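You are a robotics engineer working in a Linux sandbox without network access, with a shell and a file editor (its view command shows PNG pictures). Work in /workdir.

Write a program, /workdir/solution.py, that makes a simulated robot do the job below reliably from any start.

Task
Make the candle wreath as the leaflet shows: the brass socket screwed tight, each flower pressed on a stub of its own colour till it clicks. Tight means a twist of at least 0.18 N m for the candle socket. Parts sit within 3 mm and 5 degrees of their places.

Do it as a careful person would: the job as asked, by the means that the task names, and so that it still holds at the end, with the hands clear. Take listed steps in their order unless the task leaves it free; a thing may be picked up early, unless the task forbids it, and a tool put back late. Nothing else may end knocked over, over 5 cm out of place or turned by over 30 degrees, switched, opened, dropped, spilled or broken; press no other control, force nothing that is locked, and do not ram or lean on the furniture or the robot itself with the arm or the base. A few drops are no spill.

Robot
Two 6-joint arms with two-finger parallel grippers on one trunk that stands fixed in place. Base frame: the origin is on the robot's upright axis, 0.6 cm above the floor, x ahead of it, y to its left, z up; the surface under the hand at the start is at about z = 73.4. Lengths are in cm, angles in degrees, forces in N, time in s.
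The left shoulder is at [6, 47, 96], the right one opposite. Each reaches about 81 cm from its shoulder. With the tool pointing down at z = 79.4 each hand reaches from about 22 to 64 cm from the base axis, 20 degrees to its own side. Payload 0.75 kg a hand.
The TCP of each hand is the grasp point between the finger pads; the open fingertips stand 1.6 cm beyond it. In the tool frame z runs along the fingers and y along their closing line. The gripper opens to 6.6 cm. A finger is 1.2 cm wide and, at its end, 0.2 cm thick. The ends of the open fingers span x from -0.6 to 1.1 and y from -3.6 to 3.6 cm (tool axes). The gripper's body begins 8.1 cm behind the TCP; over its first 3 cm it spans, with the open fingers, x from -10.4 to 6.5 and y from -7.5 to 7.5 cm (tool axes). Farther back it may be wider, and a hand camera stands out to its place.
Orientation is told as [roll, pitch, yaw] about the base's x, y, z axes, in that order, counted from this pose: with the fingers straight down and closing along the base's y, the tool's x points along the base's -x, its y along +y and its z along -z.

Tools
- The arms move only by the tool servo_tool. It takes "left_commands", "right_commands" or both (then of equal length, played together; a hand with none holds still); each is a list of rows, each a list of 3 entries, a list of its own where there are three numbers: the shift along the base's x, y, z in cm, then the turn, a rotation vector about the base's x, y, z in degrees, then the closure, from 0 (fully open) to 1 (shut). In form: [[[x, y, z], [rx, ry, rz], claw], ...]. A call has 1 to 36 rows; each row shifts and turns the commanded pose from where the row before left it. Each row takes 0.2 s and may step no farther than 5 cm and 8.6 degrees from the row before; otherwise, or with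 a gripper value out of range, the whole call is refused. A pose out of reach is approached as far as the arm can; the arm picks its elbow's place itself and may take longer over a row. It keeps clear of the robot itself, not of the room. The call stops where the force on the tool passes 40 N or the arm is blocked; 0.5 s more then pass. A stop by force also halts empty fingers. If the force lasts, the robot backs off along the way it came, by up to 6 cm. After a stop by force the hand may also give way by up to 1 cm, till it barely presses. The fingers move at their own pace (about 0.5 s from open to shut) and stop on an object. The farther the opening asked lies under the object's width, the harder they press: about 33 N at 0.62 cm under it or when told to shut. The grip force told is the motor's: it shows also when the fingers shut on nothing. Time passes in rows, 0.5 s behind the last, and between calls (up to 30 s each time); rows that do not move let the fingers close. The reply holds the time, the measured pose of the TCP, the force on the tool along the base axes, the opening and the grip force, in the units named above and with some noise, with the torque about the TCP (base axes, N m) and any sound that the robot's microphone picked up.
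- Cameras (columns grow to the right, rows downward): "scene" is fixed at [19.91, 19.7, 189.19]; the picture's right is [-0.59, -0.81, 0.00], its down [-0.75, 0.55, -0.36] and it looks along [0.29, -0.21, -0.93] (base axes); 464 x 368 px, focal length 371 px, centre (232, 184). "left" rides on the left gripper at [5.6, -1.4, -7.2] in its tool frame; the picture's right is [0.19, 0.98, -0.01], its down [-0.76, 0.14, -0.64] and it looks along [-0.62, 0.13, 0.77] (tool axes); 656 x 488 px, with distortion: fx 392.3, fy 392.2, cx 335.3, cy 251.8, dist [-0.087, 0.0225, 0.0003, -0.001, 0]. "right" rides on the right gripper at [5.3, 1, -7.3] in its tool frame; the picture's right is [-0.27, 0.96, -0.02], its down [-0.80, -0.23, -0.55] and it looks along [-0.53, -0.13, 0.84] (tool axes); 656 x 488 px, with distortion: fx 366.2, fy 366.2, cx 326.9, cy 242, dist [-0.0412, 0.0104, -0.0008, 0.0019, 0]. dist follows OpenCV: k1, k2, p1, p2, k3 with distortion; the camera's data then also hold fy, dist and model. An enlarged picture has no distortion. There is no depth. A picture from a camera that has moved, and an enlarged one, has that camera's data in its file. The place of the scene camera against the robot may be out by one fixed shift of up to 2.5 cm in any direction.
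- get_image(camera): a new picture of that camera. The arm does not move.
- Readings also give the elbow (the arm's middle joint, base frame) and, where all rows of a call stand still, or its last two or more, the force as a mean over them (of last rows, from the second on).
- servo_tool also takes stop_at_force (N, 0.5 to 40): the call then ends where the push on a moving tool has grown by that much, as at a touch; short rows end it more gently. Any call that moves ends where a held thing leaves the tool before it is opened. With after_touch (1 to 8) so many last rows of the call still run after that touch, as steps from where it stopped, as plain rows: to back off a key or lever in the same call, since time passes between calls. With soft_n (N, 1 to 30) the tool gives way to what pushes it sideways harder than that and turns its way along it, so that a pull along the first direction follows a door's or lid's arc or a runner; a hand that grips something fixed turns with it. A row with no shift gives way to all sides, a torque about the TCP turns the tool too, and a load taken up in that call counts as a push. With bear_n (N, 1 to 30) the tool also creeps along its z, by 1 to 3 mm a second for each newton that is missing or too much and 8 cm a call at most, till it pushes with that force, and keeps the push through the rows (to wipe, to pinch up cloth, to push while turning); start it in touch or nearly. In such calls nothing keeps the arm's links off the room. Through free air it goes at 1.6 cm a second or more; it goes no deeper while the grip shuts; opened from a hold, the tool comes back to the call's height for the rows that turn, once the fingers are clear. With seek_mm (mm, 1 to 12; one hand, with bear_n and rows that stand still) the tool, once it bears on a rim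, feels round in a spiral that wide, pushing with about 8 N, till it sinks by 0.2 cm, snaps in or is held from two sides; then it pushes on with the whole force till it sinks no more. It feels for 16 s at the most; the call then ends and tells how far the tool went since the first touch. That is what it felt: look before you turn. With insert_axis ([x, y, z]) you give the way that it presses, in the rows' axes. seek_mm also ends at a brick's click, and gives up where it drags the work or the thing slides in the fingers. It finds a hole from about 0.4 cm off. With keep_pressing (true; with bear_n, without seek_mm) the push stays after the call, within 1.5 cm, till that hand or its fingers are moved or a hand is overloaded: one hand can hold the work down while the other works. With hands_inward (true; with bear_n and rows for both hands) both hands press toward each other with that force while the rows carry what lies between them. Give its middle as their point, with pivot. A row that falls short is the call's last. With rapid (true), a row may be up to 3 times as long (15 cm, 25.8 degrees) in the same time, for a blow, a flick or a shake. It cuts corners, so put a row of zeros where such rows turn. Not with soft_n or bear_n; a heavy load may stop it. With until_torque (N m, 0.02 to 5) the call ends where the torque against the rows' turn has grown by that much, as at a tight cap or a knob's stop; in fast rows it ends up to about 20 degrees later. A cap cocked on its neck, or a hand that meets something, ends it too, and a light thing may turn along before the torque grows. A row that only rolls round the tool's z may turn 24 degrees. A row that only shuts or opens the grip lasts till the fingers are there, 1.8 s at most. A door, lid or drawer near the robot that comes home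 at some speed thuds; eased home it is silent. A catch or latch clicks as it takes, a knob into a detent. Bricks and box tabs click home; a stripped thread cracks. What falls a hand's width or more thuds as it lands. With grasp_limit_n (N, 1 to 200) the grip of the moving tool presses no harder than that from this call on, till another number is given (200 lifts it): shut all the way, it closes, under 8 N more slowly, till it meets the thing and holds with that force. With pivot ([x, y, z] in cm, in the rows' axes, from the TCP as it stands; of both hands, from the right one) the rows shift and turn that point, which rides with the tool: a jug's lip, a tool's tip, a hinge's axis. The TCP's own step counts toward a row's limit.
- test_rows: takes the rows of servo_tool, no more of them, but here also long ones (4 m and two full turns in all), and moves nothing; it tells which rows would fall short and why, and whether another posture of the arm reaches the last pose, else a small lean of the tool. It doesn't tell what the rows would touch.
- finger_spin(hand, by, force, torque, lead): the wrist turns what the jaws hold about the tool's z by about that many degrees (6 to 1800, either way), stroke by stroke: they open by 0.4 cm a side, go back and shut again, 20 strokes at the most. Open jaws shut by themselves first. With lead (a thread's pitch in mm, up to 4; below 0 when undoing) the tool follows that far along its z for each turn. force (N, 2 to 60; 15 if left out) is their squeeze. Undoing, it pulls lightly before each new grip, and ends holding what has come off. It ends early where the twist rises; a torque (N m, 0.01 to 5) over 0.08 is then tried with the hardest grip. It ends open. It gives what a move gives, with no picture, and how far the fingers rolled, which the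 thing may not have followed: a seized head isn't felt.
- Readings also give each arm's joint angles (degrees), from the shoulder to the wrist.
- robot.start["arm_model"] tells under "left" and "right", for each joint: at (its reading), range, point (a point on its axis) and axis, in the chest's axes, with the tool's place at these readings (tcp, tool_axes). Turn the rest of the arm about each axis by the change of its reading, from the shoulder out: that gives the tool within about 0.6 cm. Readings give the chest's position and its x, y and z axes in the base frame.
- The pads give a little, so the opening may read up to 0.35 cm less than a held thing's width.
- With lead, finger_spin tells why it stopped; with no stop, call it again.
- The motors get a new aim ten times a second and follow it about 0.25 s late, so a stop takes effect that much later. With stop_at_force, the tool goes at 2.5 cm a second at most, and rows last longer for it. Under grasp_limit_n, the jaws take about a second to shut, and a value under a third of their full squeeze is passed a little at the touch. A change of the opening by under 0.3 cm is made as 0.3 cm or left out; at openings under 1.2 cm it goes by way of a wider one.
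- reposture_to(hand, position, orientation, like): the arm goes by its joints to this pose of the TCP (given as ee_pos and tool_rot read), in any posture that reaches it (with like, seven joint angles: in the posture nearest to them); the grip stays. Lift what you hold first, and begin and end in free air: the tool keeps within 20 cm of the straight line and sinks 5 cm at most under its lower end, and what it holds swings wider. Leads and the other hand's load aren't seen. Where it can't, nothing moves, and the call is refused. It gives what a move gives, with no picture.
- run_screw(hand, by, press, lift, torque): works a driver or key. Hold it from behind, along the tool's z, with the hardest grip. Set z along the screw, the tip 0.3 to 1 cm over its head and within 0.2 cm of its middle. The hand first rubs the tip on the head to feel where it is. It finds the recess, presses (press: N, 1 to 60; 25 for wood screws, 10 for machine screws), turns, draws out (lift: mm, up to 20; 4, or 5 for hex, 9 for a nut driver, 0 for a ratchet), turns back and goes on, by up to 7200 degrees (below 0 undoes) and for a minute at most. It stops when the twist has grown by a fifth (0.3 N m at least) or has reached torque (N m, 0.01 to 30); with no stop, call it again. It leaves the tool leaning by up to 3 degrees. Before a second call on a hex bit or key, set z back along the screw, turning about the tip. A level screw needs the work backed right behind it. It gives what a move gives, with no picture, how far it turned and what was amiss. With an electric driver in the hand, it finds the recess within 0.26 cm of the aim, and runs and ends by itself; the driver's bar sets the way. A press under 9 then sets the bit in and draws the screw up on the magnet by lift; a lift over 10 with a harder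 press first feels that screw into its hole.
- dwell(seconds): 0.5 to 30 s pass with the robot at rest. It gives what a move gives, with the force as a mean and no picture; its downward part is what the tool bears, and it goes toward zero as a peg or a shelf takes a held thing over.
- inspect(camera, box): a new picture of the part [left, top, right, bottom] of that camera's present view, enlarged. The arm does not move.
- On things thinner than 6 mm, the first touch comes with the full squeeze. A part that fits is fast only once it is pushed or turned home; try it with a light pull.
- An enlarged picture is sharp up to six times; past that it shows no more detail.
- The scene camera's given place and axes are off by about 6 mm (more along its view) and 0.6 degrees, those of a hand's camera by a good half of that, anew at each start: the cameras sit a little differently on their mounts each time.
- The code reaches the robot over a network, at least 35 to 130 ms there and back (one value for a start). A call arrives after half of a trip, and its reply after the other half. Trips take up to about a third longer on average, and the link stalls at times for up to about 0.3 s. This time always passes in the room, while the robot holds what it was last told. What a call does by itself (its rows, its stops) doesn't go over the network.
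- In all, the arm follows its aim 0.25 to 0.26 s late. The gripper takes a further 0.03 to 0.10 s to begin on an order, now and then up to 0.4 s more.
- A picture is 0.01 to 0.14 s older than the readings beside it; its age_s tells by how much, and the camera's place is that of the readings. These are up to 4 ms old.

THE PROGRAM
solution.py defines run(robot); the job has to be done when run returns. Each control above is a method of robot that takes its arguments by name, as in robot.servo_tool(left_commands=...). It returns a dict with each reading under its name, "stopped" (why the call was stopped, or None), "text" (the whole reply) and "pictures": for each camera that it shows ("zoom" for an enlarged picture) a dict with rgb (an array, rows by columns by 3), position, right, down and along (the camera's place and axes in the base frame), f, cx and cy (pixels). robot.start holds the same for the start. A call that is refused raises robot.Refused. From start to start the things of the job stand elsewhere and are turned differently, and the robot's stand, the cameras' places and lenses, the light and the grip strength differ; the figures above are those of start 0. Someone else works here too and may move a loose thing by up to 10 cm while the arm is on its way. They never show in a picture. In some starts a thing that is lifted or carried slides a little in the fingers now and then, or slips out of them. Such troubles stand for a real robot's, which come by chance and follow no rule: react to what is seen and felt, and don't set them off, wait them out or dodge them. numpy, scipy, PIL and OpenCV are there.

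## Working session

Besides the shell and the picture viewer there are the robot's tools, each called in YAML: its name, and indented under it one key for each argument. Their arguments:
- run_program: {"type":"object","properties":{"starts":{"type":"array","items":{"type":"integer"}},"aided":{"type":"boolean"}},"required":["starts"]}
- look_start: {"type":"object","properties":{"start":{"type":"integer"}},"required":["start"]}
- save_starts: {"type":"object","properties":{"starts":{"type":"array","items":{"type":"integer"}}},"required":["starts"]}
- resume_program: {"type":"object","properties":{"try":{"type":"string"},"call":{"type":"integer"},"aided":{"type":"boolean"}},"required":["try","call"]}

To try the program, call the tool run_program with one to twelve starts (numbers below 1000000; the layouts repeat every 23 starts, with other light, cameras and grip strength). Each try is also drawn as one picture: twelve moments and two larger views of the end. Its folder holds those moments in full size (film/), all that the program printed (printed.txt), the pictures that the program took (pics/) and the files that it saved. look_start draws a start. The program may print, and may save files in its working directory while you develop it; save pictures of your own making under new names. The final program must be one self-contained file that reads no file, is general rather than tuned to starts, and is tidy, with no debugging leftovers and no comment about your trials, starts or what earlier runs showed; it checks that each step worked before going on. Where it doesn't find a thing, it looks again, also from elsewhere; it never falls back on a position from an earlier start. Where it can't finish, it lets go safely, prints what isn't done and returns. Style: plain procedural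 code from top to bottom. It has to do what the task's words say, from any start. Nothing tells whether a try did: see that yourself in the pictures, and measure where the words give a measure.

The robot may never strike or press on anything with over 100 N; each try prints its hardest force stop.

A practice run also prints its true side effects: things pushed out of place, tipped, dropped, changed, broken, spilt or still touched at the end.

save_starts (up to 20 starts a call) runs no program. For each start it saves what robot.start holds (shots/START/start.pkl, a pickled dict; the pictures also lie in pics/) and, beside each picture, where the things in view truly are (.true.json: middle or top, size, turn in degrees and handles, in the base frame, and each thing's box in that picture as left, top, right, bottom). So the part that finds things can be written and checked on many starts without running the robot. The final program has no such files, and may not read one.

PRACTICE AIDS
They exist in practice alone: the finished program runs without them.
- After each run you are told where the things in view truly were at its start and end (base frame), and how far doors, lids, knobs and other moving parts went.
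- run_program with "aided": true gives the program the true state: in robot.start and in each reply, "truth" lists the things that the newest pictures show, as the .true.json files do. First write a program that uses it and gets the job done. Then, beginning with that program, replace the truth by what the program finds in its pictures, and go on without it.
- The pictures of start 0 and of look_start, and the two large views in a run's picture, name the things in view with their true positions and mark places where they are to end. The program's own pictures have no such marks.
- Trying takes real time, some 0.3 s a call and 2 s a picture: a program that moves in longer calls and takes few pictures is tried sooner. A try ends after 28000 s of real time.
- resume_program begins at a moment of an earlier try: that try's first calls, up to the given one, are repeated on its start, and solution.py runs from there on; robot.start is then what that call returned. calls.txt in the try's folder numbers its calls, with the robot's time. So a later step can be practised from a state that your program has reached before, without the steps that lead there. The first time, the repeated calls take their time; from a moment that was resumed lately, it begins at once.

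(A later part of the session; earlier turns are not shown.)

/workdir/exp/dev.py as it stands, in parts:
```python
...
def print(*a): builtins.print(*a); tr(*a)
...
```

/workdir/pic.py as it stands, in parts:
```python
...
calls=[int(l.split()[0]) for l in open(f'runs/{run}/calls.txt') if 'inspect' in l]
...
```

run_program:
  starts: [100,101,102,103,104,105,106,107,108,109,110,113]

```text
start 100: the program ran to its end; ended at 1150 s after 810 calls; force stops 0; side effects: none; picture: runs/042_start100/film.png
truly, at the start (base frame, cm): leafy arc middle [71.5, 47.6, 75.8], turned 144.0 degrees; leafy arc middle [65.4, 24.4, 75.8], turned 120.0 degrees; leafy arc middle [64.8, -13.7, 75.8], turned -138.0 degrees; leafy arc middle [66.6, -34.9, 75.8], turned 135.0 degrees; brass drip ring middle [54.4, 26.5, 75.3], turned -21.0 degrees; battery candle middle [39.1, -23.0, 77.6], turned -142.0 degrees; clear chimney middle [51.1, -19.5, 79.9], turned 14.0 degrees; purple bow middle [75.7, 36.5, 75.9], turned -91.0 degrees; pink silk flower middle [58.3, 47.0, 76.3], turned 155.0 degrees; yellow silk flower middle [39.9, -2.8, 75.2], turned 43.0 degrees; pink silk flower middle [44.9, 30.0, 76.3], turned 152.0 degrees; yellow silk flower middle [50.3, -40.4, 75.2], turned 20.0 degrees; pink silk flower middle [45.5, 41.8, 76.3], turned 14.0 degrees; yellow silk flower middle [62.8, -25.8, 76.3], turned -122.0 degrees; pink silk flower middle [65.5, 38.8, 76.3], turned -172.0 degrees; yellow silk flower middle [57.9, -40.6, 75.2], turned 89.0 degrees
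truly, at the end (base frame, cm): leafy arc middle [71.5, 47.6, 75.8], turned 144.0 degrees; leafy arc middle [65.4, 24.4, 75.8], turned 120.0 degrees; leafy arc middle [64.8, -13.7, 75.8], turned -138.0 degrees; leafy arc middle [66.6, -34.9, 75.8], turned 135.0 degrees; brass drip ring middle [49.6, 10.7, 76.9], turned -59.0 degrees; battery candle middle [39.1, -23.0, 77.6], turned -142.0 degrees; clear chimney middle [51.1, -19.5, 79.9], turned 14.0 degrees; purple bow middle [75.7, 36.5, 75.9], turned -91.0 degrees; pink silk flower middle [58.3, 47.0, 76.3], turned 155.0 degrees; yellow silk flower middle [39.9, -2.8, 75.2], turned 43.0 degrees; pink silk flower middle [44.9, 30.0, 76.3], turned 152.0 degrees; yellow silk flower middle [50.3, -40.4, 75.2], turned 20.0 degrees; pink silk flower middle [45.5, 41.8, 76.3], turned 14.0 degrees; yellow silk flower middle [62.8, -25.8, 76.3], turned -122.0 degrees; pink silk flower middle [65.5, 38.8, 76.3], turned -172.0 degrees; yellow silk flower middle [57.9, -40.6, 75.2], turned 89.0 degrees
Trying again: the socket has slipped out of the fingers
Trying again: the socket has come off
Trying again: the socket is not seen on its stud
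Trying again: the socket is not seen on its stud
Trying again: the socket is not seen on its stud
Trying again: the socket is not seen on its stud
Trying again: the socket has come off
Trying again: the socket does not go in
Stopped: the socket could not be fitted. Not done: socket, arc, arc, arc, arc, pink flower, pink flower, pink flower, pink flower, yellow flower, yellow flower, yellow flower, yellow flower, bow, candle, chimney.

start 101: the program ran to its end; ended at 1423 s after 1039 calls; force stops 0; side effects: none; picture: runs/042_start101/film.png
truly, at the start (base frame, cm): leafy arc middle [66.8, 30.4, 75.6], turned -133.0 degrees; leafy arc middle [64.2, 6.3, 75.6], turned -94.0 degrees; leafy arc middle [63.4, -31.5, 75.6], turned -59.0 degrees; leafy arc middle [66.6, -48.2, 75.6], turned -95.0 degrees; brass drip ring middle [44.5, 9.3, 75.2], turned 70.0 degrees; battery candle middle [48.0, -46.5, 78.5], turned -76.0 degrees; clear chimney middle [58.4, -53.3, 79.7], turned -68.0 degrees; purple bow middle [57.9, 36.7, 75.8], turned 164.0 degrees; pink silk flower middle [71.6, 20.8, 75.0], turned -99.0 degrees; yellow silk flower middle [34.5, -22.6, 75.0], turned -168.0 degrees; pink silk flower middle [47.7, 19.7, 76.1], turned 39.0 degrees; yellow silk flower middle [38.9, -35.2, 76.1], turned 170.0 degrees; pink silk flower middle [38.9, 19.4, 75.0], turned -120.0 degrees; yellow silk flower middle [36.3, -53.6, 75.0], turned 3.0 degrees; pink silk flower middle [52.4, 27.4, 76.1], turned 97.0 degrees; yellow silk flower middle [51.8, -27.7, 76.1], turned -43.0 degrees
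truly, at the end (base frame, cm): leafy arc middle [56.4, -15.8, 77.2], turned -137.0 degrees; leafy arc middle [46.5, -15.6, 77.2], turned 133.0 degrees; leafy arc middle [56.6, -5.9, 77.2], turned -46.0 degrees; leafy arc middle [46.8, -5.7, 77.2], turned 45.0 degrees; brass drip ring middle [51.6, -10.7, 76.8], turned 110.0 degrees; battery candle middle [51.6, -10.8, 82.0], turned -32.0 degrees; clear chimney middle [51.7, -10.7, 81.5], turned -24.0 degrees; purple bow middle [40.6, -10.5, 78.6], turned 89.0 degrees; pink silk flower middle [58.9, -7.9, 79.9], turned -98.0 degrees; yellow silk flower middle [54.7, -3.6, 79.9], turned -83.0 degrees; pink silk flower middle [54.4, -18.1, 79.9], turned -18.0 degrees; yellow silk flower middle [48.4, -18.0, 79.9], turned -130.0 degrees; pink silk flower middle [44.2, -13.6, 79.9], turned 133.0 degrees; yellow silk flower middle [44.4, -7.6, 79.9], turned -178.0 degrees; pink silk flower middle [48.7, -3.4, 79.9], turned 34.0 degrees; yellow silk flower middle [58.8, -13.9, 79.9], turned -90.0 degrees
The wreath is done.

start 102: the program ran to its end; ended at 1335 s after 965 calls; force stops 0; side effects: none; picture: runs/042_start102/film.png
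truly, at the start (base frame, cm): leafy arc middle [69.0, 51.9, 75.7], turned -171.0 degrees; leafy arc middle [65.2, 28.8, 76.0], turned -70.0 degrees; leafy arc middle [65.5, -10.8, 76.0], turned 123.0 degrees; leafy arc middle [67.7, -33.9, 76.0], turned -127.0 degrees; brass drip ring middle [50.3, 42.8, 75.6], turned -161.0 degrees; battery candle middle [40.8, -11.7, 77.8], turned -93.0 degrees; clear chimney middle [35.4, -22.8, 76.3], turned 91.0 degrees; purple bow middle [38.8, 30.5, 76.2], turned 51.0 degrees; pink silk flower middle [49.2, -25.4, 76.5], turned 153.0 degrees; yellow silk flower middle [57.0, 23.5, 76.5], turned 10.0 degrees; pink silk flower middle [36.9, 43.6, 75.5], turned -119.0 degrees; yellow silk flower middle [51.9, -38.8, 75.5], turned 26.0 degrees; pink silk flower middle [39.4, 22.9, 75.5], turned 54.0 degrees; yellow silk flower middle [42.0, -27.6, 75.5], turned -108.0 degrees; pink silk flower middle [72.3, 40.8, 75.5], turned 151.0 degrees; yellow silk flower middle [57.6, -25.5, 76.5], turned 78.0 degrees
truly, at the end (base frame, cm): leafy arc middle [48.5, 12.5, 77.6], turned 48.0 degrees; leafy arc middle [58.3, 13.1, 77.6], turned -42.0 degrees; leafy arc middle [49.1, 2.7, 77.6], turned 138.0 degrees; leafy arc middle [58.9, 3.4, 77.6], turned -131.0 degrees; brass drip ring middle [53.8, 7.9, 77.2], turned 172.0 degrees; battery candle middle [53.7, 7.9, 82.3], turned -61.0 degrees; clear chimney middle [53.8, 8.0, 81.8], turned 94.0 degrees; purple bow middle [43.1, 7.3, 79.0], turned -87.0 degrees; pink silk flower middle [46.8, 4.5, 80.3], turned 142.0 degrees; yellow silk flower middle [61.1, 5.4, 80.3], turned 27.0 degrees; pink silk flower middle [50.4, 14.9, 80.3], turned 155.0 degrees; yellow silk flower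 middle [56.3, 15.2, 80.3], turned 120.0 degrees; pink silk flower middle [57.1, 1.0, 80.3], turned -17.0 degrees; yellow silk flower middle [46.4, 10.4, 80.3], turned -180.0 degrees; pink silk flower middle [60.7, 11.3, 80.3], turned 124.0 degrees; yellow silk flower middle [51.2, 0.6, 80.3], turned 127.0 degrees
Trying again: the arc is not where it was
The wreath is done.

start 103: the program ran to its end; ended at 1478 s after 987 calls; force stops 0; side effects: none; picture: runs/042_start103/film.png
truly, at the start (base frame, cm): leafy arc middle [74.5, 37.6, 75.7], turned 102.0 degrees; leafy arc middle [63.2, 23.8, 76.7], turned 42.0 degrees; leafy arc middle [69.1, -11.3, 76.7], turned 109.0 degrees; leafy arc middle [74.0, -31.7, 76.7], turned -124.0 degrees; brass drip ring middle [31.9, 38.4, 75.3], turned -138.0 degrees; battery candle middle [42.3, -10.3, 78.4], turned -165.0 degrees; clear chimney middle [49.0, -19.0, 80.6], turned -111.0 degrees; purple bow middle [56.2, 44.8, 76.3], turned 159.0 degrees; pink silk flower middle [51.7, 50.4, 76.2], turned 95.0 degrees; yellow silk flower middle [40.7, 1.4, 76.2], turned -56.0 degrees; pink silk flower middle [42.9, 44.3, 77.2], turned -124.0 degrees; yellow silk flower middle [51.1, -28.1, 77.2], turned -162.0 degrees; pink silk flower middle [61.3, -11.7, 77.2], turned -61.0 degrees; yellow silk flower middle [42.2, 32.3, 77.2], turned -8.0 degrees; pink silk flower middle [57.8, 53.2, 76.2], turned 180.0 degrees; yellow silk flower middle [58.5, -38.6, 76.2], turned 117.0 degrees
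truly, at the end (base frame, cm): leafy arc middle [50.6, 12.0, 78.2], turned 54.0 degrees; leafy arc middle [59.8, 13.3, 78.2], turned -37.0 degrees; leafy arc middle [52.0, 2.7, 78.2], turned 143.0 degrees; leafy arc middle [61.2, 4.1, 78.2], turned -126.0 degrees; brass drip ring middle [55.8, 8.0, 77.8], turned -127.0 degrees; battery candle middle [55.9, 8.0, 82.8], turned -142.0 degrees; clear chimney middle [55.9, 8.1, 82.3], turned -9.0 degrees; purple bow middle [45.7, 6.5, 79.6], turned 98.0 degrees; pink silk flower middle [59.7, 1.6, 80.8], turned 92.0 degrees; yellow silk flower middle [57.7, 15.2, 80.8], turned -107.0 degrees; pink silk flower middle [52.1, 14.4, 80.8], turned 177.0 degrees; yellow silk flower middle [48.7, 9.8, 80.8], turned 144.0 degrees; pink silk flower middle [49.5, 4.2, 80.8], turned -50.0 degrees; yellow silk flower middle [63.1, 6.2, 80.8], turned -91.0 degrees; pink silk flower middle [62.3, 11.8, 80.8], turned 108.0 degrees; yellow silk flower middle [54.1, 0.8, 80.8], turned -139.0 degrees
The wreath is done.

start 104: the program ran to its end; ended at 1590 s after 1106 calls; force stops 0; side effects: none; picture: runs/042_start104/film.png
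truly, at the start (base frame, cm): leafy arc middle [70.2, 20.6, 76.7], turned -30.0 degrees; leafy arc middle [65.6, 5.0, 76.7], turned -87.0 degrees; leafy arc middle [71.1, -45.5, 75.7], turned 84.0 degrees; leafy arc middle [58.7, -46.8, 76.7], turned -83.0 degrees; brass drip ring middle [41.2, 10.3, 76.3], turned -160.0 degrees; battery candle middle [46.3, -24.8, 79.5], turned 174.0 degrees; clear chimney middle [44.6, -37.4, 80.7], turned -29.0 degrees; purple bow middle [44.0, 27.0, 76.3], turned 168.0 degrees; pink silk flower middle [56.6, 10.3, 77.2], turned 41.0 degrees; yellow silk flower middle [36.5, -22.9, 76.2], turned -85.0 degrees; pink silk flower middle [58.0, -29.6, 77.2], turned -124.0 degrees; yellow silk flower middle [37.6, -17.1, 76.2], turned 87.0 degrees; pink silk flower middle [50.7, 35.7, 76.2], turned 179.0 degrees; yellow silk flower middle [38.1, -49.8, 77.2], turned -69.0 degrees; pink silk flower middle [56.9, 37.3, 76.2], turned 125.0 degrees; yellow silk flower middle [51.6, 20.8, 77.2], turned 114.0 degrees
truly, at the end (base frame, cm): leafy arc middle [56.4, -5.4, 78.3], turned -46.0 degrees; leafy arc middle [46.5, -14.9, 78.3], turned 134.0 degrees; leafy arc middle [46.7, -5.2, 78.3], turned 45.0 degrees; leafy arc middle [56.2, -15.1, 78.3], turned -136.0 degrees; brass drip ring middle [51.5, -10.2, 77.8], turned 140.0 degrees; battery candle middle [51.5, -10.1, 83.0], turned -172.0 degrees; clear chimney middle [51.6, -10.1, 82.5], turned 0.0 degrees; purple bow middle [40.8, -10.0, 79.7], turned 89.0 degrees; pink silk flower middle [48.6, -3.0, 81.0], turned 26.0 degrees; yellow silk flower middle [58.5, -13.2, 81.0], turned -144.0 degrees; pink silk flower middle [58.6, -7.3, 81.0], turned -57.0 degrees; yellow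 silk flower middle [48.4, -17.2, 81.0], turned 24.0 degrees; pink silk flower middle [54.3, -17.3, 81.0], turned 163.0 degrees; yellow silk flower middle [54.5, -3.1, 81.0], turned -100.0 degrees; pink silk flower middle [44.3, -13.0, 81.0], turned 18.0 degrees; yellow silk flower middle [44.4, -7.1, 81.0], turned 134.0 degrees
Trying again: the socket has slipped out of the fingers
The wreath is done.

start 105: the program ran to its end; ended at 1808 s after 1199 calls; force stops 0; side effects: wreath flower0 is still touched; picture: runs/042_start105/film.png
truly, at the start (base frame, cm): leafy arc middle [71.4, 40.5, 76.9], turned -63.0 degrees; leafy arc middle [65.6, 15.5, 76.9], turned -50.0 degrees; leafy arc middle [63.6, -16.7, 76.9], turned -119.0 degrees; leafy arc middle [64.8, -41.6, 76.9], turned 89.0 degrees; brass drip ring middle [42.5, 17.2, 76.2], turned -97.0 degrees; battery candle middle [40.9, -4.0, 78.6], turned 67.0 degrees; clear chimney middle [46.1, -32.3, 80.8], turned 4.0 degrees; purple bow middle [52.4, 31.5, 78.1], turned -166.0 degrees; pink silk flower middle [77.4, 28.5, 76.3], turned 86.0 degrees; yellow silk flower middle [40.3, -16.4, 76.3], turned 57.0 degrees; pink silk flower middle [49.0, -21.0, 77.4], turned -94.0 degrees; yellow silk flower middle [65.6, 28.6, 77.4], turned 113.0 degrees; yellow silk flower middle [42.6, -25.4, 77.4], turned -170.0 degrees; pink silk flower middle [54.2, 20.4, 77.4], turned -56.0 degrees; yellow silk flower middle [46.4, -43.3, 76.3], turned -97.0 degrees; wreath base middle [57.0, -0.2, 78.2], turned -93.0 degrees
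truly, at the end (base frame, cm): leafy arc middle [46.2, 11.3, 78.4], turned 44.0 degrees; leafy arc middle [55.7, 11.3, 78.4], turned -45.0 degrees; leafy arc middle [55.6, 1.8, 78.4], turned -136.0 degrees; leafy arc middle [46.1, 1.9, 78.4], turned 134.0 degrees; brass drip ring middle [50.9, 6.5, 78.0], turned -170.0 degrees; battery candle middle [40.9, -4.0, 78.6], turned 67.0 degrees; clear chimney middle [46.1, -32.3, 80.8], turned 4.0 degrees; purple bow middle [52.4, 31.5, 78.1], turned -166.0 degrees; pink silk flower middle [3.6, 18.9, 84.7], turned -76.0 degrees; yellow silk flower middle [40.3, -16.4, 76.3], turned 57.0 degrees; pink silk flower middle [53.7, -0.5, 81.0], turned -20.0 degrees; yellow silk flower middle [32.9, 27.8, 76.3], turned 173.0 degrees; pink silk flower middle [57.9, 9.3, 81.0], turned 59.0 degrees; yellow silk flower middle [42.6, -25.4, 77.4], turned -170.0 degrees; pink silk flower middle [48.1, 13.6, 81.0], turned 46.0 degrees; yellow silk flower middle [46.4, -43.3, 76.3], turned -97.0 degrees
Trying again: the ring is not where it was
Trying again: the pink flower is not in sight
Trying again: no pink flower is in sight
Trying again: no pink flower is in sight
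Trying again: no pink flower is in sight
Trying again: no pink flower is in sight
Trying again: no pink flower is in sight
Trying again: no pink flower is in sight
Trying again: no pink flower is in sight
Stopped: the pink flower could not be fitted. Not done: pink flower, yellow flower, yellow flower, yellow flower, yellow flower, bow, candle, chimney.

start 106: the program ran to its end; ended at 1449 s after 1009 calls; force stops 0; side effects: none; picture: runs/042_start106/film.png
truly, at the start (base frame, cm): leafy arc middle [63.5, 31.4, 76.2], turned 116.0 degrees; leafy arc middle [59.4, 43.9, 75.1], turned -170.0 degrees; leafy arc middle [64.9, -23.0, 76.2], turned -55.0 degrees; leafy arc middle [70.4, -38.9, 76.2], turned 19.0 degrees; brass drip ring middle [30.7, -2.6, 74.7], turned -74.0 degrees; battery candle middle [48.3, -31.0, 79.0], turned 39.0 degrees; clear chimney middle [43.7, -39.5, 80.3], turned -117.0 degrees; purple bow middle [66.2, 20.0, 75.7], turned -119.0 degrees; pink silk flower middle [57.7, 11.4, 76.7], turned -49.0 degrees; yellow silk flower middle [39.3, -16.2, 75.6], turned -17.0 degrees; pink silk flower middle [45.1, 36.6, 76.7], turned -151.0 degrees; yellow silk flower middle [47.6, 13.2, 76.7], turned -35.0 degrees; pink silk flower middle [58.6, -45.7, 76.7], turned -19.0 degrees; yellow silk flower middle [38.3, -34.1, 75.6], turned -180.0 degrees; pink silk flower middle [74.0, 23.9, 75.6], turned 112.0 degrees; yellow silk flower middle [55.0, -24.6, 76.7], turned -7.0 degrees
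truly, at the end (base frame, cm): leafy arc middle [48.6, 0.4, 77.8], turned 48.0 degrees; leafy arc middle [48.9, -9.6, 77.8], turned 136.0 degrees; leafy arc middle [58.8, -9.2, 77.8], turned -133.0 degrees; leafy arc middle [58.4, 0.7, 77.8], turned -43.0 degrees; brass drip ring middle [53.7, -4.4, 77.3], turned -42.0 degrees; battery candle middle [53.7, -4.4, 82.6], turned 116.0 degrees; clear chimney middle [53.8, -4.4, 82.0], turned -145.0 degrees; purple bow middle [42.8, -4.8, 79.2], turned 92.0 degrees; pink silk flower middle [50.4, 2.8, 80.5], turned -81.0 degrees; yellow silk flower middle [46.3, -1.6, 80.5], turned -83.0 degrees; pink silk flower middle [57.0, -11.6, 80.5], turned 161.0 degrees; yellow silk flower middle [56.4, 3.0, 80.5], turned -3.0 degrees; pink silk flower middle [60.9, -1.1, 80.5], turned -4.0 degrees; yellow silk flower middle [50.9, -11.8, 80.5], turned -65.0 degrees; pink silk flower middle [46.5, -7.7, 80.5], turned 114.0 degrees; yellow silk flower middle [61.1, -7.1, 80.5], turned 33.0 degrees
Trying again: the arc is not where it was
The wreath is done.

start 107: the program ran to its end; ended at 1644 s after 1107 calls; force stops 0; side effects: none; picture: runs/042_start107/film.png
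truly, at the start (base frame, cm): leafy arc middle [70.4, 33.1, 76.1], turned 30.0 degrees; leafy arc middle [69.7, 16.5, 76.1], turned 51.0 degrees; leafy arc middle [66.5, -21.3, 76.1], turned -91.0 degrees; leafy arc middle [69.0, -43.4, 75.9], turned 29.0 degrees; brass drip ring middle [47.9, 18.9, 75.6], turned -74.0 degrees; battery candle middle [41.3, -2.0, 77.7], turned 52.0 degrees; clear chimney middle [50.7, -30.5, 79.9], turned 27.0 degrees; purple bow middle [62.3, 22.3, 75.9], turned 178.0 degrees; pink silk flower middle [45.6, 34.4, 75.5], turned -22.0 degrees; yellow silk flower middle [44.5, -32.4, 76.5], turned -45.0 degrees; pink silk flower middle [51.1, 43.1, 75.5], turned 64.0 degrees; yellow silk flower middle [60.4, 13.2, 76.5], turned -107.0 degrees; pink silk flower middle [53.4, -17.6, 76.5], turned 116.0 degrees; yellow silk flower middle [47.5, -25.1, 76.5], turned 8.0 degrees; pink silk flower middle [62.7, 46.2, 75.5], turned -17.0 degrees; yellow silk flower middle [56.9, -43.4, 75.5], turned -115.0 degrees
truly, at the end (base frame, cm): leafy arc middle [62.0, 3.0, 77.5], turned -48.0 degrees; leafy arc middle [52.3, -6.0, 77.5], turned 132.0 degrees; leafy arc middle [61.6, -6.4, 77.5], turned -137.0 degrees; leafy arc middle [52.7, 3.4, 77.5], turned 44.0 degrees; brass drip ring middle [57.2, -1.5, 77.1], turned -78.0 degrees; battery candle middle [57.2, -1.5, 82.1], turned -144.0 degrees; clear chimney middle [57.2, -1.5, 81.6], turned 144.0 degrees; purple bow middle [46.9, -1.1, 78.9], turned 87.0 degrees; pink silk flower middle [50.2, -4.0, 80.1], turned 20.0 degrees; yellow silk flower middle [50.4, 1.6, 80.1], turned -78.0 degrees; pink silk flower middle [54.6, 5.4, 80.1], turned 80.0 degrees; yellow silk flower middle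 [63.9, -4.6, 80.1], turned 105.0 degrees; pink silk flower middle [59.7, -8.5, 80.1], turned 107.0 degrees; yellow silk flower middle [54.0, -8.2, 80.1], turned 81.0 degrees; pink silk flower middle [64.1, 1.0, 80.1], turned -151.0 degrees; yellow silk flower middle [60.3, 5.2, 80.1], turned -148.0 degrees
The wreath is done.

start 108: the program ran to its end; ended at 1362 s after 936 calls; force stops 0; side effects: none; picture: runs/042_start108/film.png
truly, at the start (base frame, cm): leafy arc middle [64.3, 35.8, 76.8], turned -108.0 degrees; leafy arc middle [62.6, 19.6, 76.8], turned -77.0 degrees; leafy arc middle [65.4, -20.8, 76.8], turned 73.0 degrees; leafy arc middle [66.7, -39.9, 76.8], turned 38.0 degrees; brass drip ring middle [46.5, 48.0, 75.3], turned -85.0 degrees; battery candle middle [44.9, -33.7, 79.7], turned 49.0 degrees; clear chimney middle [43.2, -23.8, 80.9], turned -17.0 degrees; purple bow middle [39.4, 15.6, 77.0], turned -180.0 degrees; pink silk flower middle [49.6, -31.4, 77.3], turned 5.0 degrees; yellow silk flower middle [39.0, -4.5, 76.2], turned 39.0 degrees; pink silk flower middle [72.3, 26.3, 76.2], turned -170.0 degrees; yellow silk flower middle [55.5, -45.6, 76.2], turned 166.0 degrees; pink silk flower middle [42.9, 29.0, 77.3], turned -106.0 degrees; yellow silk flower middle [38.2, -11.1, 76.2], turned -6.0 degrees; pink silk flower middle [73.0, 38.8, 76.2], turned 2.0 degrees; yellow silk flower middle [48.7, 34.5, 77.3], turned 64.0 degrees
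truly, at the end (base frame, cm): leafy arc middle [60.1, -4.1, 78.4], turned -131.0 degrees; leafy arc middle [59.5, 5.8, 78.4], turned -40.0 degrees; leafy arc middle [50.2, -4.8, 78.4], turned 138.0 degrees; leafy arc middle [49.6, 5.2, 78.4], turned 50.0 degrees; brass drip ring middle [54.9, 0.4, 78.0], turned -126.0 degrees; battery candle middle [54.9, 0.5, 83.3], turned -127.0 degrees; clear chimney middle [55.0, 0.5, 82.7], turned -119.0 degrees; purple bow middle [43.9, -0.3, 79.9], turned 94.0 degrees; pink silk flower middle [58.4, -6.6, 81.2], turned 10.0 degrees; yellow silk flower middle [47.4, 3.0, 81.2], turned -39.0 degrees; pink silk flower middle [47.8, -3.1, 81.2], turned 144.0 degrees; yellow silk flower middle [52.3, -7.1, 81.2], turned 172.0 degrees; pink silk flower middle [51.3, 7.6, 81.2], turned -85.0 degrees; yellow silk flower middle [62.4, -2.1, 81.2], turned 10.0 degrees; pink silk flower middle [62.0, 4.0, 81.2], turned -39.0 degrees; yellow silk flower middle [57.4, 8.0, 81.2], turned 10.0 degrees
The wreath is done.

start 109: the program ran to its end; ended at 1530 s after 1036 calls; force stops 0; side effects: none; picture: runs/042_start109/film.png
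truly, at the start (base frame, cm): leafy arc middle [66.2, 33.4, 75.7], turned 85.0 degrees; leafy arc middle [63.5, 19.7, 75.7], turned -86.0 degrees; leafy arc middle [74.4, -34.6, 74.6], turned 65.0 degrees; leafy arc middle [62.1, -35.7, 75.7], turned -46.0 degrees; brass drip ring middle [39.7, 29.4, 74.8], turned 148.0 degrees; battery candle middle [52.9, -42.7, 77.3], turned 50.0 degrees; clear chimney middle [46.5, -45.6, 78.5], turned -79.0 degrees; purple bow middle [50.1, 38.2, 75.2], turned 55.0 degrees; pink silk flower middle [34.7, 40.4, 75.1], turned 169.0 degrees; yellow silk flower middle [40.8, -27.1, 76.1], turned -122.0 degrees; pink silk flower middle [52.4, 47.3, 75.1], turned 119.0 degrees; yellow silk flower middle [55.1, -27.8, 76.1], turned 126.0 degrees; pink silk flower middle [54.5, 21.9, 76.1], turned 39.0 degrees; yellow silk flower middle [37.8, -33.4, 75.1], turned 104.0 degrees; pink silk flower middle [39.5, 17.3, 75.1], turned -112.0 degrees; yellow silk flower middle [54.9, -20.6, 76.1], turned 18.0 degrees
truly, at the end (base frame, cm): leafy arc middle [48.6, 6.0, 77.1], turned 47.0 degrees; leafy arc middle [57.9, 6.1, 77.1], turned -45.0 degrees; leafy arc middle [48.7, -3.4, 77.1], turned 136.0 degrees; leafy arc middle [58.0, -3.3, 77.1], turned -134.0 degrees; brass drip ring middle [53.2, 1.3, 76.7], turned -106.0 degrees; battery candle middle [53.3, 1.3, 81.7], turned -171.0 degrees; clear chimney middle [53.3, 1.4, 81.2], turned -126.0 degrees; purple bow middle [43.0, 1.1, 78.5], turned 90.0 degrees; pink silk flower middle [46.4, -1.6, 79.7], turned 50.0 degrees; yellow silk flower middle [56.0, 8.2, 79.7], turned -34.0 degrees; pink silk flower middle [56.2, -5.6, 79.7], turned 135.0 degrees; yellow silk flower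 middle [50.5, -5.6, 79.7], turned 127.0 degrees; pink silk flower middle [60.1, 4.2, 79.7], turned 66.0 degrees; yellow silk flower middle [46.4, 4.0, 79.7], turned 59.0 degrees; pink silk flower middle [50.4, 8.1, 79.7], turned -143.0 degrees; yellow silk flower middle [60.2, -1.5, 79.7], turned -13.0 degrees
Trying again: the socket is not where it was
The wreath is done.

start 110: the program ran to its end; ended at 1382 s after 951 calls; force stops 0; side effects: none; picture: runs/042_start110/film.png
truly, at the start (base frame, cm): leafy arc middle [72.4, 38.0, 76.0], turned -13.0 degrees; leafy arc middle [70.7, 23.2, 76.0], turned 66.0 degrees; leafy arc middle [61.4, -20.2, 76.0], turned -77.0 degrees; leafy arc middle [62.9, -45.4, 75.9], turned 110.0 degrees; brass drip ring middle [63.1, 31.7, 75.6], turned -162.0 degrees; battery candle middle [34.0, -29.7, 77.7], turned 51.0 degrees; clear chimney middle [43.7, -39.4, 80.0], turned -18.0 degrees; purple bow middle [43.5, 27.7, 75.6], turned 97.0 degrees; pink silk flower middle [56.0, 22.5, 76.5], turned -91.0 degrees; yellow silk flower middle [43.2, -26.5, 76.5], turned -104.0 degrees; pink silk flower middle [40.3, 15.9, 75.4], turned -95.0 degrees; yellow silk flower middle [45.6, 41.1, 76.5], turned 172.0 degrees; pink silk flower middle [37.7, -41.0, 76.5], turned 99.0 degrees; yellow silk flower middle [36.6, -14.6, 75.4], turned -29.0 degrees; pink silk flower middle [62.7, 42.6, 75.4], turned 65.0 degrees; yellow silk flower middle [34.3, -21.6, 75.4], turned 17.0 degrees
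truly, at the end (base frame, cm): leafy arc middle [58.3, 6.1, 77.6], turned -49.0 degrees; leafy arc middle [47.8, -3.0, 77.6], turned 130.0 degrees; leafy arc middle [48.6, 6.8, 77.6], turned 41.0 degrees; leafy arc middle [57.6, -3.7, 77.6], turned -139.0 degrees; brass drip ring middle [53.1, 1.5, 77.1], turned 179.0 degrees; battery candle middle [53.1, 1.5, 82.3], turned -89.0 degrees; clear chimney middle [53.2, 1.6, 81.8], turned 99.0 degrees; purple bow middle [42.4, 2.2, 79.0], turned 85.0 degrees; pink silk flower middle [55.5, -5.9, 80.3], turned -153.0 degrees; yellow silk flower middle [49.6, -5.5, 80.3], turned -19.0 degrees; pink silk flower middle [50.6, 8.9, 80.3], turned -25.0 degrees; yellow silk flower middle [56.6, 8.4, 80.3], turned -138.0 degrees; pink silk flower middle [45.7, -1.0, 80.3], turned 83.0 degrees; yellow silk flower middle [60.0, -2.0, 80.3], turned -23.0 degrees; pink silk flower middle [60.5, 3.9, 80.3], turned 16.0 degrees; yellow silk flower middle [46.1, 5.0, 80.3], turned 132.0 degrees
The wreath is done.

start 113: the program ran to its end; ended at 1452 s after 1038 calls; force stops 0; side effects: none; picture: runs/042_start113/film.png
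truly, at the start (base frame, cm): leafy arc middle [68.9, 35.8, 75.1], turned 86.0 degrees; leafy arc middle [64.4, 15.9, 75.1], turned 122.0 degrees; leafy arc middle [63.9, -22.9, 75.1], turned 122.0 degrees; leafy arc middle [67.9, -35.1, 75.1], turned 117.0 degrees; brass drip ring middle [42.9, 17.4, 74.7], turned -56.0 degrees; battery candle middle [38.3, -9.1, 76.8], turned -41.0 degrees; clear chimney middle [46.4, -38.0, 79.0], turned 170.0 degrees; purple bow middle [55.7, 44.3, 75.2], turned -66.0 degrees; pink silk flower middle [36.8, 33.3, 74.5], turned 170.0 degrees; yellow silk flower middle [63.7, -40.2, 75.6], turned 109.0 degrees; pink silk flower middle [50.6, 36.4, 75.6], turned -9.0 degrees; yellow silk flower middle [39.8, -29.5, 74.5], turned 177.0 degrees; pink silk flower middle [72.7, 23.8, 74.5], turned 154.0 degrees; yellow silk flower middle [38.6, -16.3, 74.5], turned -155.0 degrees; pink silk flower middle [61.7, 42.5, 74.5], turned -79.0 degrees; yellow silk flower middle [46.0, -28.5, 75.6], turned 134.0 degrees
truly, at the end (base frame, cm): leafy arc middle [58.6, 0.8, 76.6], turned -42.0 degrees; leafy arc middle [49.2, 0.3, 76.6], turned 50.0 degrees; leafy arc middle [59.0, -8.6, 76.6], turned -132.0 degrees; leafy arc middle [49.7, -9.1, 76.6], turned 138.0 degrees; brass drip ring middle [54.2, -4.2, 76.2], turned -55.0 degrees; battery candle middle [54.2, -4.1, 81.1], turned -126.0 degrees; clear chimney middle [54.3, -4.2, 80.6], turned 145.0 degrees; purple bow middle [43.9, -4.6, 77.9], turned -87.0 degrees; pink silk flower middle [47.5, -7.3, 79.2], turned 22.0 degrees; yellow silk flower middle [61.2, -6.6, 79.2], turned 110.0 degrees; pink silk flower middle [57.4, -10.8, 79.2], turned -126.0 degrees; yellow silk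 flower middle [47.2, -1.6, 79.2], turned -88.0 degrees; pink silk flower middle [60.9, -0.9, 79.2], turned 126.0 degrees; yellow silk flower middle [56.7, 2.9, 79.2], turned 126.0 degrees; pink silk flower middle [51.0, 2.6, 79.2], turned -162.0 degrees; yellow silk flower middle [51.7, -11.1, 79.2], turned -145.0 degrees
Trying again: the socket is not where it was
The wreath is done.
```

View /workdir/runs/042_start100/film.png

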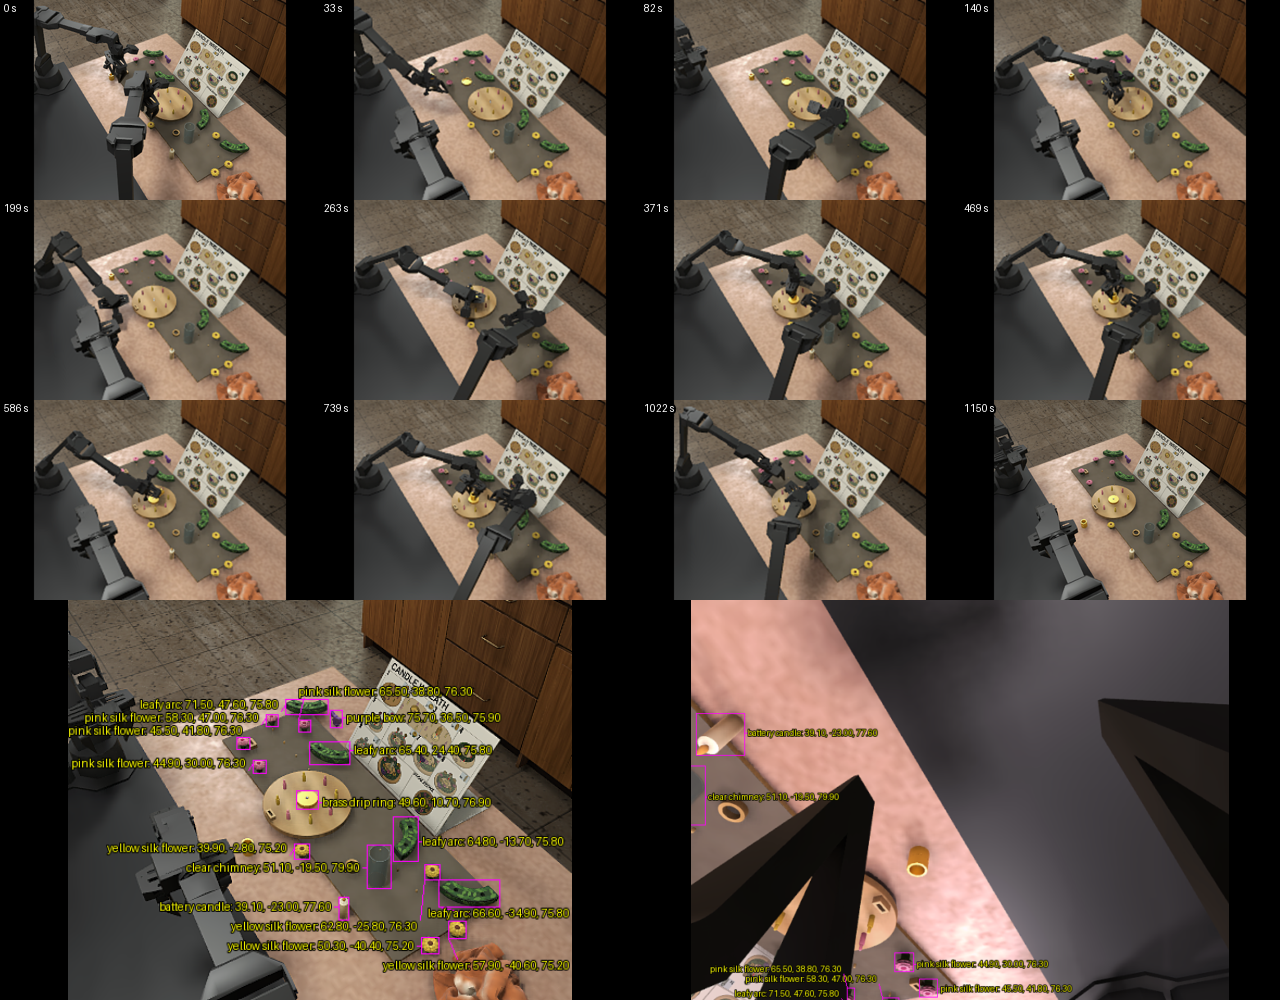

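```bash
cd /workdir; cat pic.py; head -c 1500 runs/042_start100/calls.txt; ls runs/042_start100/pics | wc -l; ls runs/042_start100
```

```text
# pic.py RUN cols call... : pictures by call number
import sys,glob,os
from tools import *
run=sys.argv[1]
calls=[int(l.split()[0]) for l in open(f'runs/{run}/calls.txt') if 'inspect' in l]
fs=sorted(glob.glob(f'runs/{run}/pics/*zoom.png'),key=lambda f:int(os.path.basename(f).split('_')[0]))
if len(calls)!=len(fs): print('calls',len(calls),'files',len(fs))
m=dict(zip(calls[::-1],fs[::-1])); want=[c for c in eval('np.r_[%s]'%','.join(sys.argv[3:])) if c in m]; ims=[]
for c in want:
    im=np.array(Image.open(m[c]).convert('RGB')); im=np.ascontiguousarray(im[::-1,::-1]) if im.shape[1]>600 else im; cv2.putText(im,str(c),(20,40),0,1.2,(255,255,255),2); ims.append(im)
cols=int(sys.argv[2]); sheet(ims,cols=cols,w=min(656,1560//cols),label=False)
1 3.8 s servo_tool
2 7.5 s servo_tool
3 7.6 s inspect
4 7.7 s inspect
5 7.7 s inspect
6 7.8 s inspect
7 7.8 s inspect
8 7.9 s inspect
9 8.0 s inspect
10 8.0 s inspect
11 18.0 s servo_tool
12 18.1 s inspect
13 21.6 s servo_tool
14 21.7 s inspect
15 25.1 s servo_tool
16 25.1 s inspect
17 28.7 s servo_tool
18 28.8 s inspect
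19 32.8 s servo_tool
20 32.8 s inspect
21 39.9 s servo_tool
22 39.9 s inspect
23 43.4 s servo_tool
24 43.4 s inspect
25 48.9 s servo_tool
26 48.9 s inspect
27 52.7 s servo_tool
28 52.8 s inspect
29 59.0 s servo_tool
30 63.5 s servo_tool
31 63.5 s inspect
32 67.4 s servo_tool
33 67.4 s inspect
34 70.7 s servo_tool
35 70.8 s inspect
36 75.4 s servo_tool
37 75.4 s inspect
38 78.6 s servo_tool
39 78.6 s inspect
40 81.8 s servo_tool
41 81.9 s inspect
42 87.6 s servo_tool
43 87.6 s inspect
44 92.1 s servo_tool
45 92.1 s inspect
46 96.0 s servo_tool
47 96.0 s inspect
48 101.8 s servo_tool
49 105.4 s inspect
50 105.4 s inspect
51 105.6 s inspect
52 105.6 s inspect
53 105.7 s inspect
54 105.8 s inspect
55 105.9 s inspect
56 105.9 s inspect
57 106.0 s inspect
58 106.1 s inspect
59 106.2 s inspect
60 106.2 s inspect
61 106.3 s inspect
62 140.1 s servo_tool
63 140.1 s inspect
64 141.7 s servo_tool
65 141.7 s inspect
66 143.4 s servo_tool
67 144.6 s servo_tool
68 145.5 s servo_tool
69 146.7 s servo_tool
70 152.4 s servo_tool
71 153.6 s servo_tool
72 154.8 s servo_tool
73 155.5 s servo_tool
74 157.3 s servo_tool
75 160.5 s servo_tool
76 160.5 s inspect
77 183.0 s servo_too632
calls.txt
film
film.png
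pics
printed.txt
solution.py
```

```bash
cd /workdir && python3 - <<'E'
L=[l.split() for l in open('runs/042_start100/calls.txt')]
s=''
for l in L[125:]:
    s+=('\n%s@%s:'%(l[0],l[1]) if int(l[0])%50==0 else '')+{'servo_tool':'.','inspect':'I'}.get(l[3],l[3])+(' '.join(l[4:]))
print(s)
E
```

```text
........II....II.II.II.I
150@278.8:I.II.II.II...II..I.I.....I..II......II..II......II
200@341.2:..II.......II..II........II..II.........II..II....
250@383.2:...II..II......II......II.................II......
300@452.9:.....II...........II...................II.........
350@556.2:.IIIIIIIIIIIII..II..IIIIIIIIIIIII.I.I.....I.I.....
400@606.4:...I.I.I.....I.I........IIIIIIIIIIIII.I.I.....I.I.
450@684.5:.......I.I.....I..II..........II......II..........
500@764.8:.II...................II.....IIIIIIIIIIIII..II..I.
550@837.2:I..........II.....IIIIIIIIIIIII..II..I.I..........
600@918.9:.II.....IIIIIIIIIIIII..II..I.I..........II........
650@995.5:...II.....IIIIIIIIIIIII..II..IIIIIIIIIIIII.I.I....
700@1046.0:.I..II.......II..II......II..II........II..II.....
750@1089.3:II..II.....II..II......II..II.....II..II......II..
800@1132.7:..I........
```

```bash
cd /workdir && python3 pic.py 042_start100 6 181,182,190,191,198,199,265,266,273,274,292,293,305,306,318,319,339,340,366,367,485,486,497,498,500:503,522,523,548,549,561,562
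```

```text
(no output)
```

View /workdir/tmp/a.png

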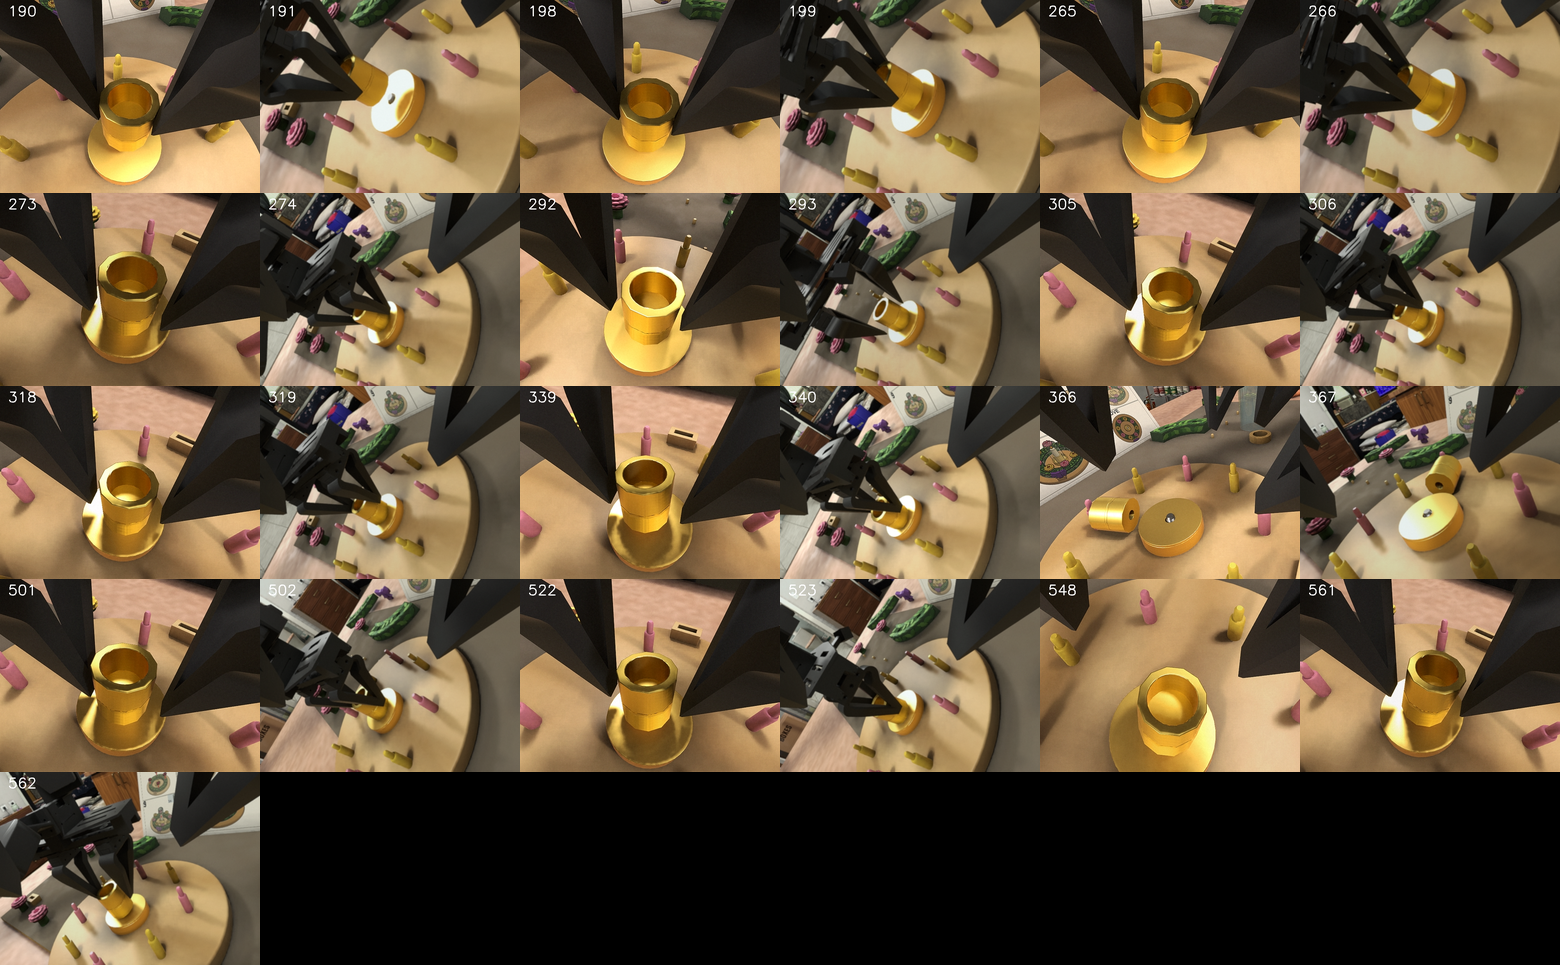

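```bash
cd /workdir && python3 - <<'E'
L=[l.split() for l in open('runs/042_start100/calls.txt')]
print([int(l[0]) for l in L[60:170] if l[3]=='inspect'])
E
python3 pic.py 042_start100 5 76:135; cp tmp/a.png tmp/b.png; ls runs/042_start100/pics | head; cat tools.py | head -40
```

```text
[61, 63, 65, 76, 78, 80, 86, 88, 97, 98, 99, 100, 101, 102, 103, 104, 105, 106, 107, 108, 109, 111, 114, 120, 124, 125, 134, 135, 140, 141, 143, 144, 146, 147, 149, 150, 152, 153, 155, 156, 158, 159, 163, 164, 167, 169]
000_left.json
000_left.png
000_right.json
000_right.png
000_scene.json
000_scene.png
004_zoom.json
004_zoom.png
005_zoom.json
005_zoom.png
import glob,sys,numpy as np
from PIL import Image,ImageDraw
def sheet(fs,out='tmp/a.png',cols=3,w=None,label=True):
    ims=[Image.open(f).convert('RGB') if isinstance(f,str) else Image.fromarray(f) for f in fs]
    w=w or max(i.width for i in ims)
    ims=[i.resize((w,int(i.height*w/i.width)),Image.LANCZOS) if i.width!=w else i for i in ims]
    h=max(i.height for i in ims); cols=min(cols,len(ims))
    W=Image.new('RGB',(w*cols,h*((len(ims)+cols-1)//cols)))
    for k,i in enumerate(ims):
        if label: ImageDraw.Draw(i).text((2,2),fs[k].split('/')[-1] if isinstance(fs[k],str) else str(k),fill=(255,255,0))
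        W.paste(i,(w*(k%cols),h*(k//cols)))
    W.save(out)
if __name__=='__main__':
    sheet(sys.argv[3:],cols=int(sys.argv[1]),w=int(sys.argv[2]))
import json,cv2
def load(f):
    c=json.load(open(f[:-4]+'.json')); c={k:(np.array(v) if isinstance(v,list) else v) for k,v in c.items()}
    c['rgb']=np.array(Image.open(f).convert('RGB')); return c
def proj0(c,P):
    P=np.asarray(P,float); d=P-c['position']; z=d@c['along']; x=d@c['right']/z; y=d@c['down']/z
    if 'dist' in c:
        k1,k2,p1,p2,k3=c['dist']; r=x*x+y*y; g=1+k1*r+k2*r*r+k3*r**3
        x,y=x*g+2*p1*x*y+p2*(r+2*x*x),y*g+p1*(r+2*y*y)+2*p2*x*y
    return np.stack([c['f']*x+c['cx'],c.get('fy',c['f'])*y+c['cy']],-1)
def ortho(c,o,u,v,ur,vr,s=30,grid=1,gamma=1):
    a=np.arange(ur[0],ur[1],1/s); b=np.arange(vr[0],vr[1],1/s)
    P=np.array(o)+a[None,:,None]*np.array(u)+b[:,None,None]*np.array(v)
    m=(proj0(c,P)-.5).astype(np.float32); im=cv2.remap(c['rgb'],m[...,0],m[...,1],cv2.INTER_CUBIC)
    im=((im/255.)**gamma*255).astype(np.uint8)
    if grid:
        for i in np.arange(np.ceil(ur[0]),ur[1],grid):
            cv2.putText(im,'%g'%i,(int((i-ur[0])*s)-4,10),0,.35,(255,0,0))
            for j in np.arange(np.ceil(vr[0]),vr[1],grid): cv2.circle(im,(int(round((i-ur[0])*s)),int(round((j-vr[0])*s))),1,(255,0,0),-1)
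        for j in np.arange(np.ceil(vr[0]),vr[1],grid): cv2.putText(im,'%g'%j,(0,int((j-vr[0])*s)+4),0,.35,(255,0,0))
    return im
def draw(L,view,items,margin=None,size=None,flip=False):
    """items: (solid,pose[,colour]); crop round them if margin"""
    v=view; im=v['rgb']; lo=np.zeros(2); k=1
    if margin is not None:
        P=np.concatenate([L.moved(i[1],i[0]['skin']) for i in items]); px=L.project(v,P); m=margin*v['f']/L.length(P.mean(0)-L.place(v['pose']))
```

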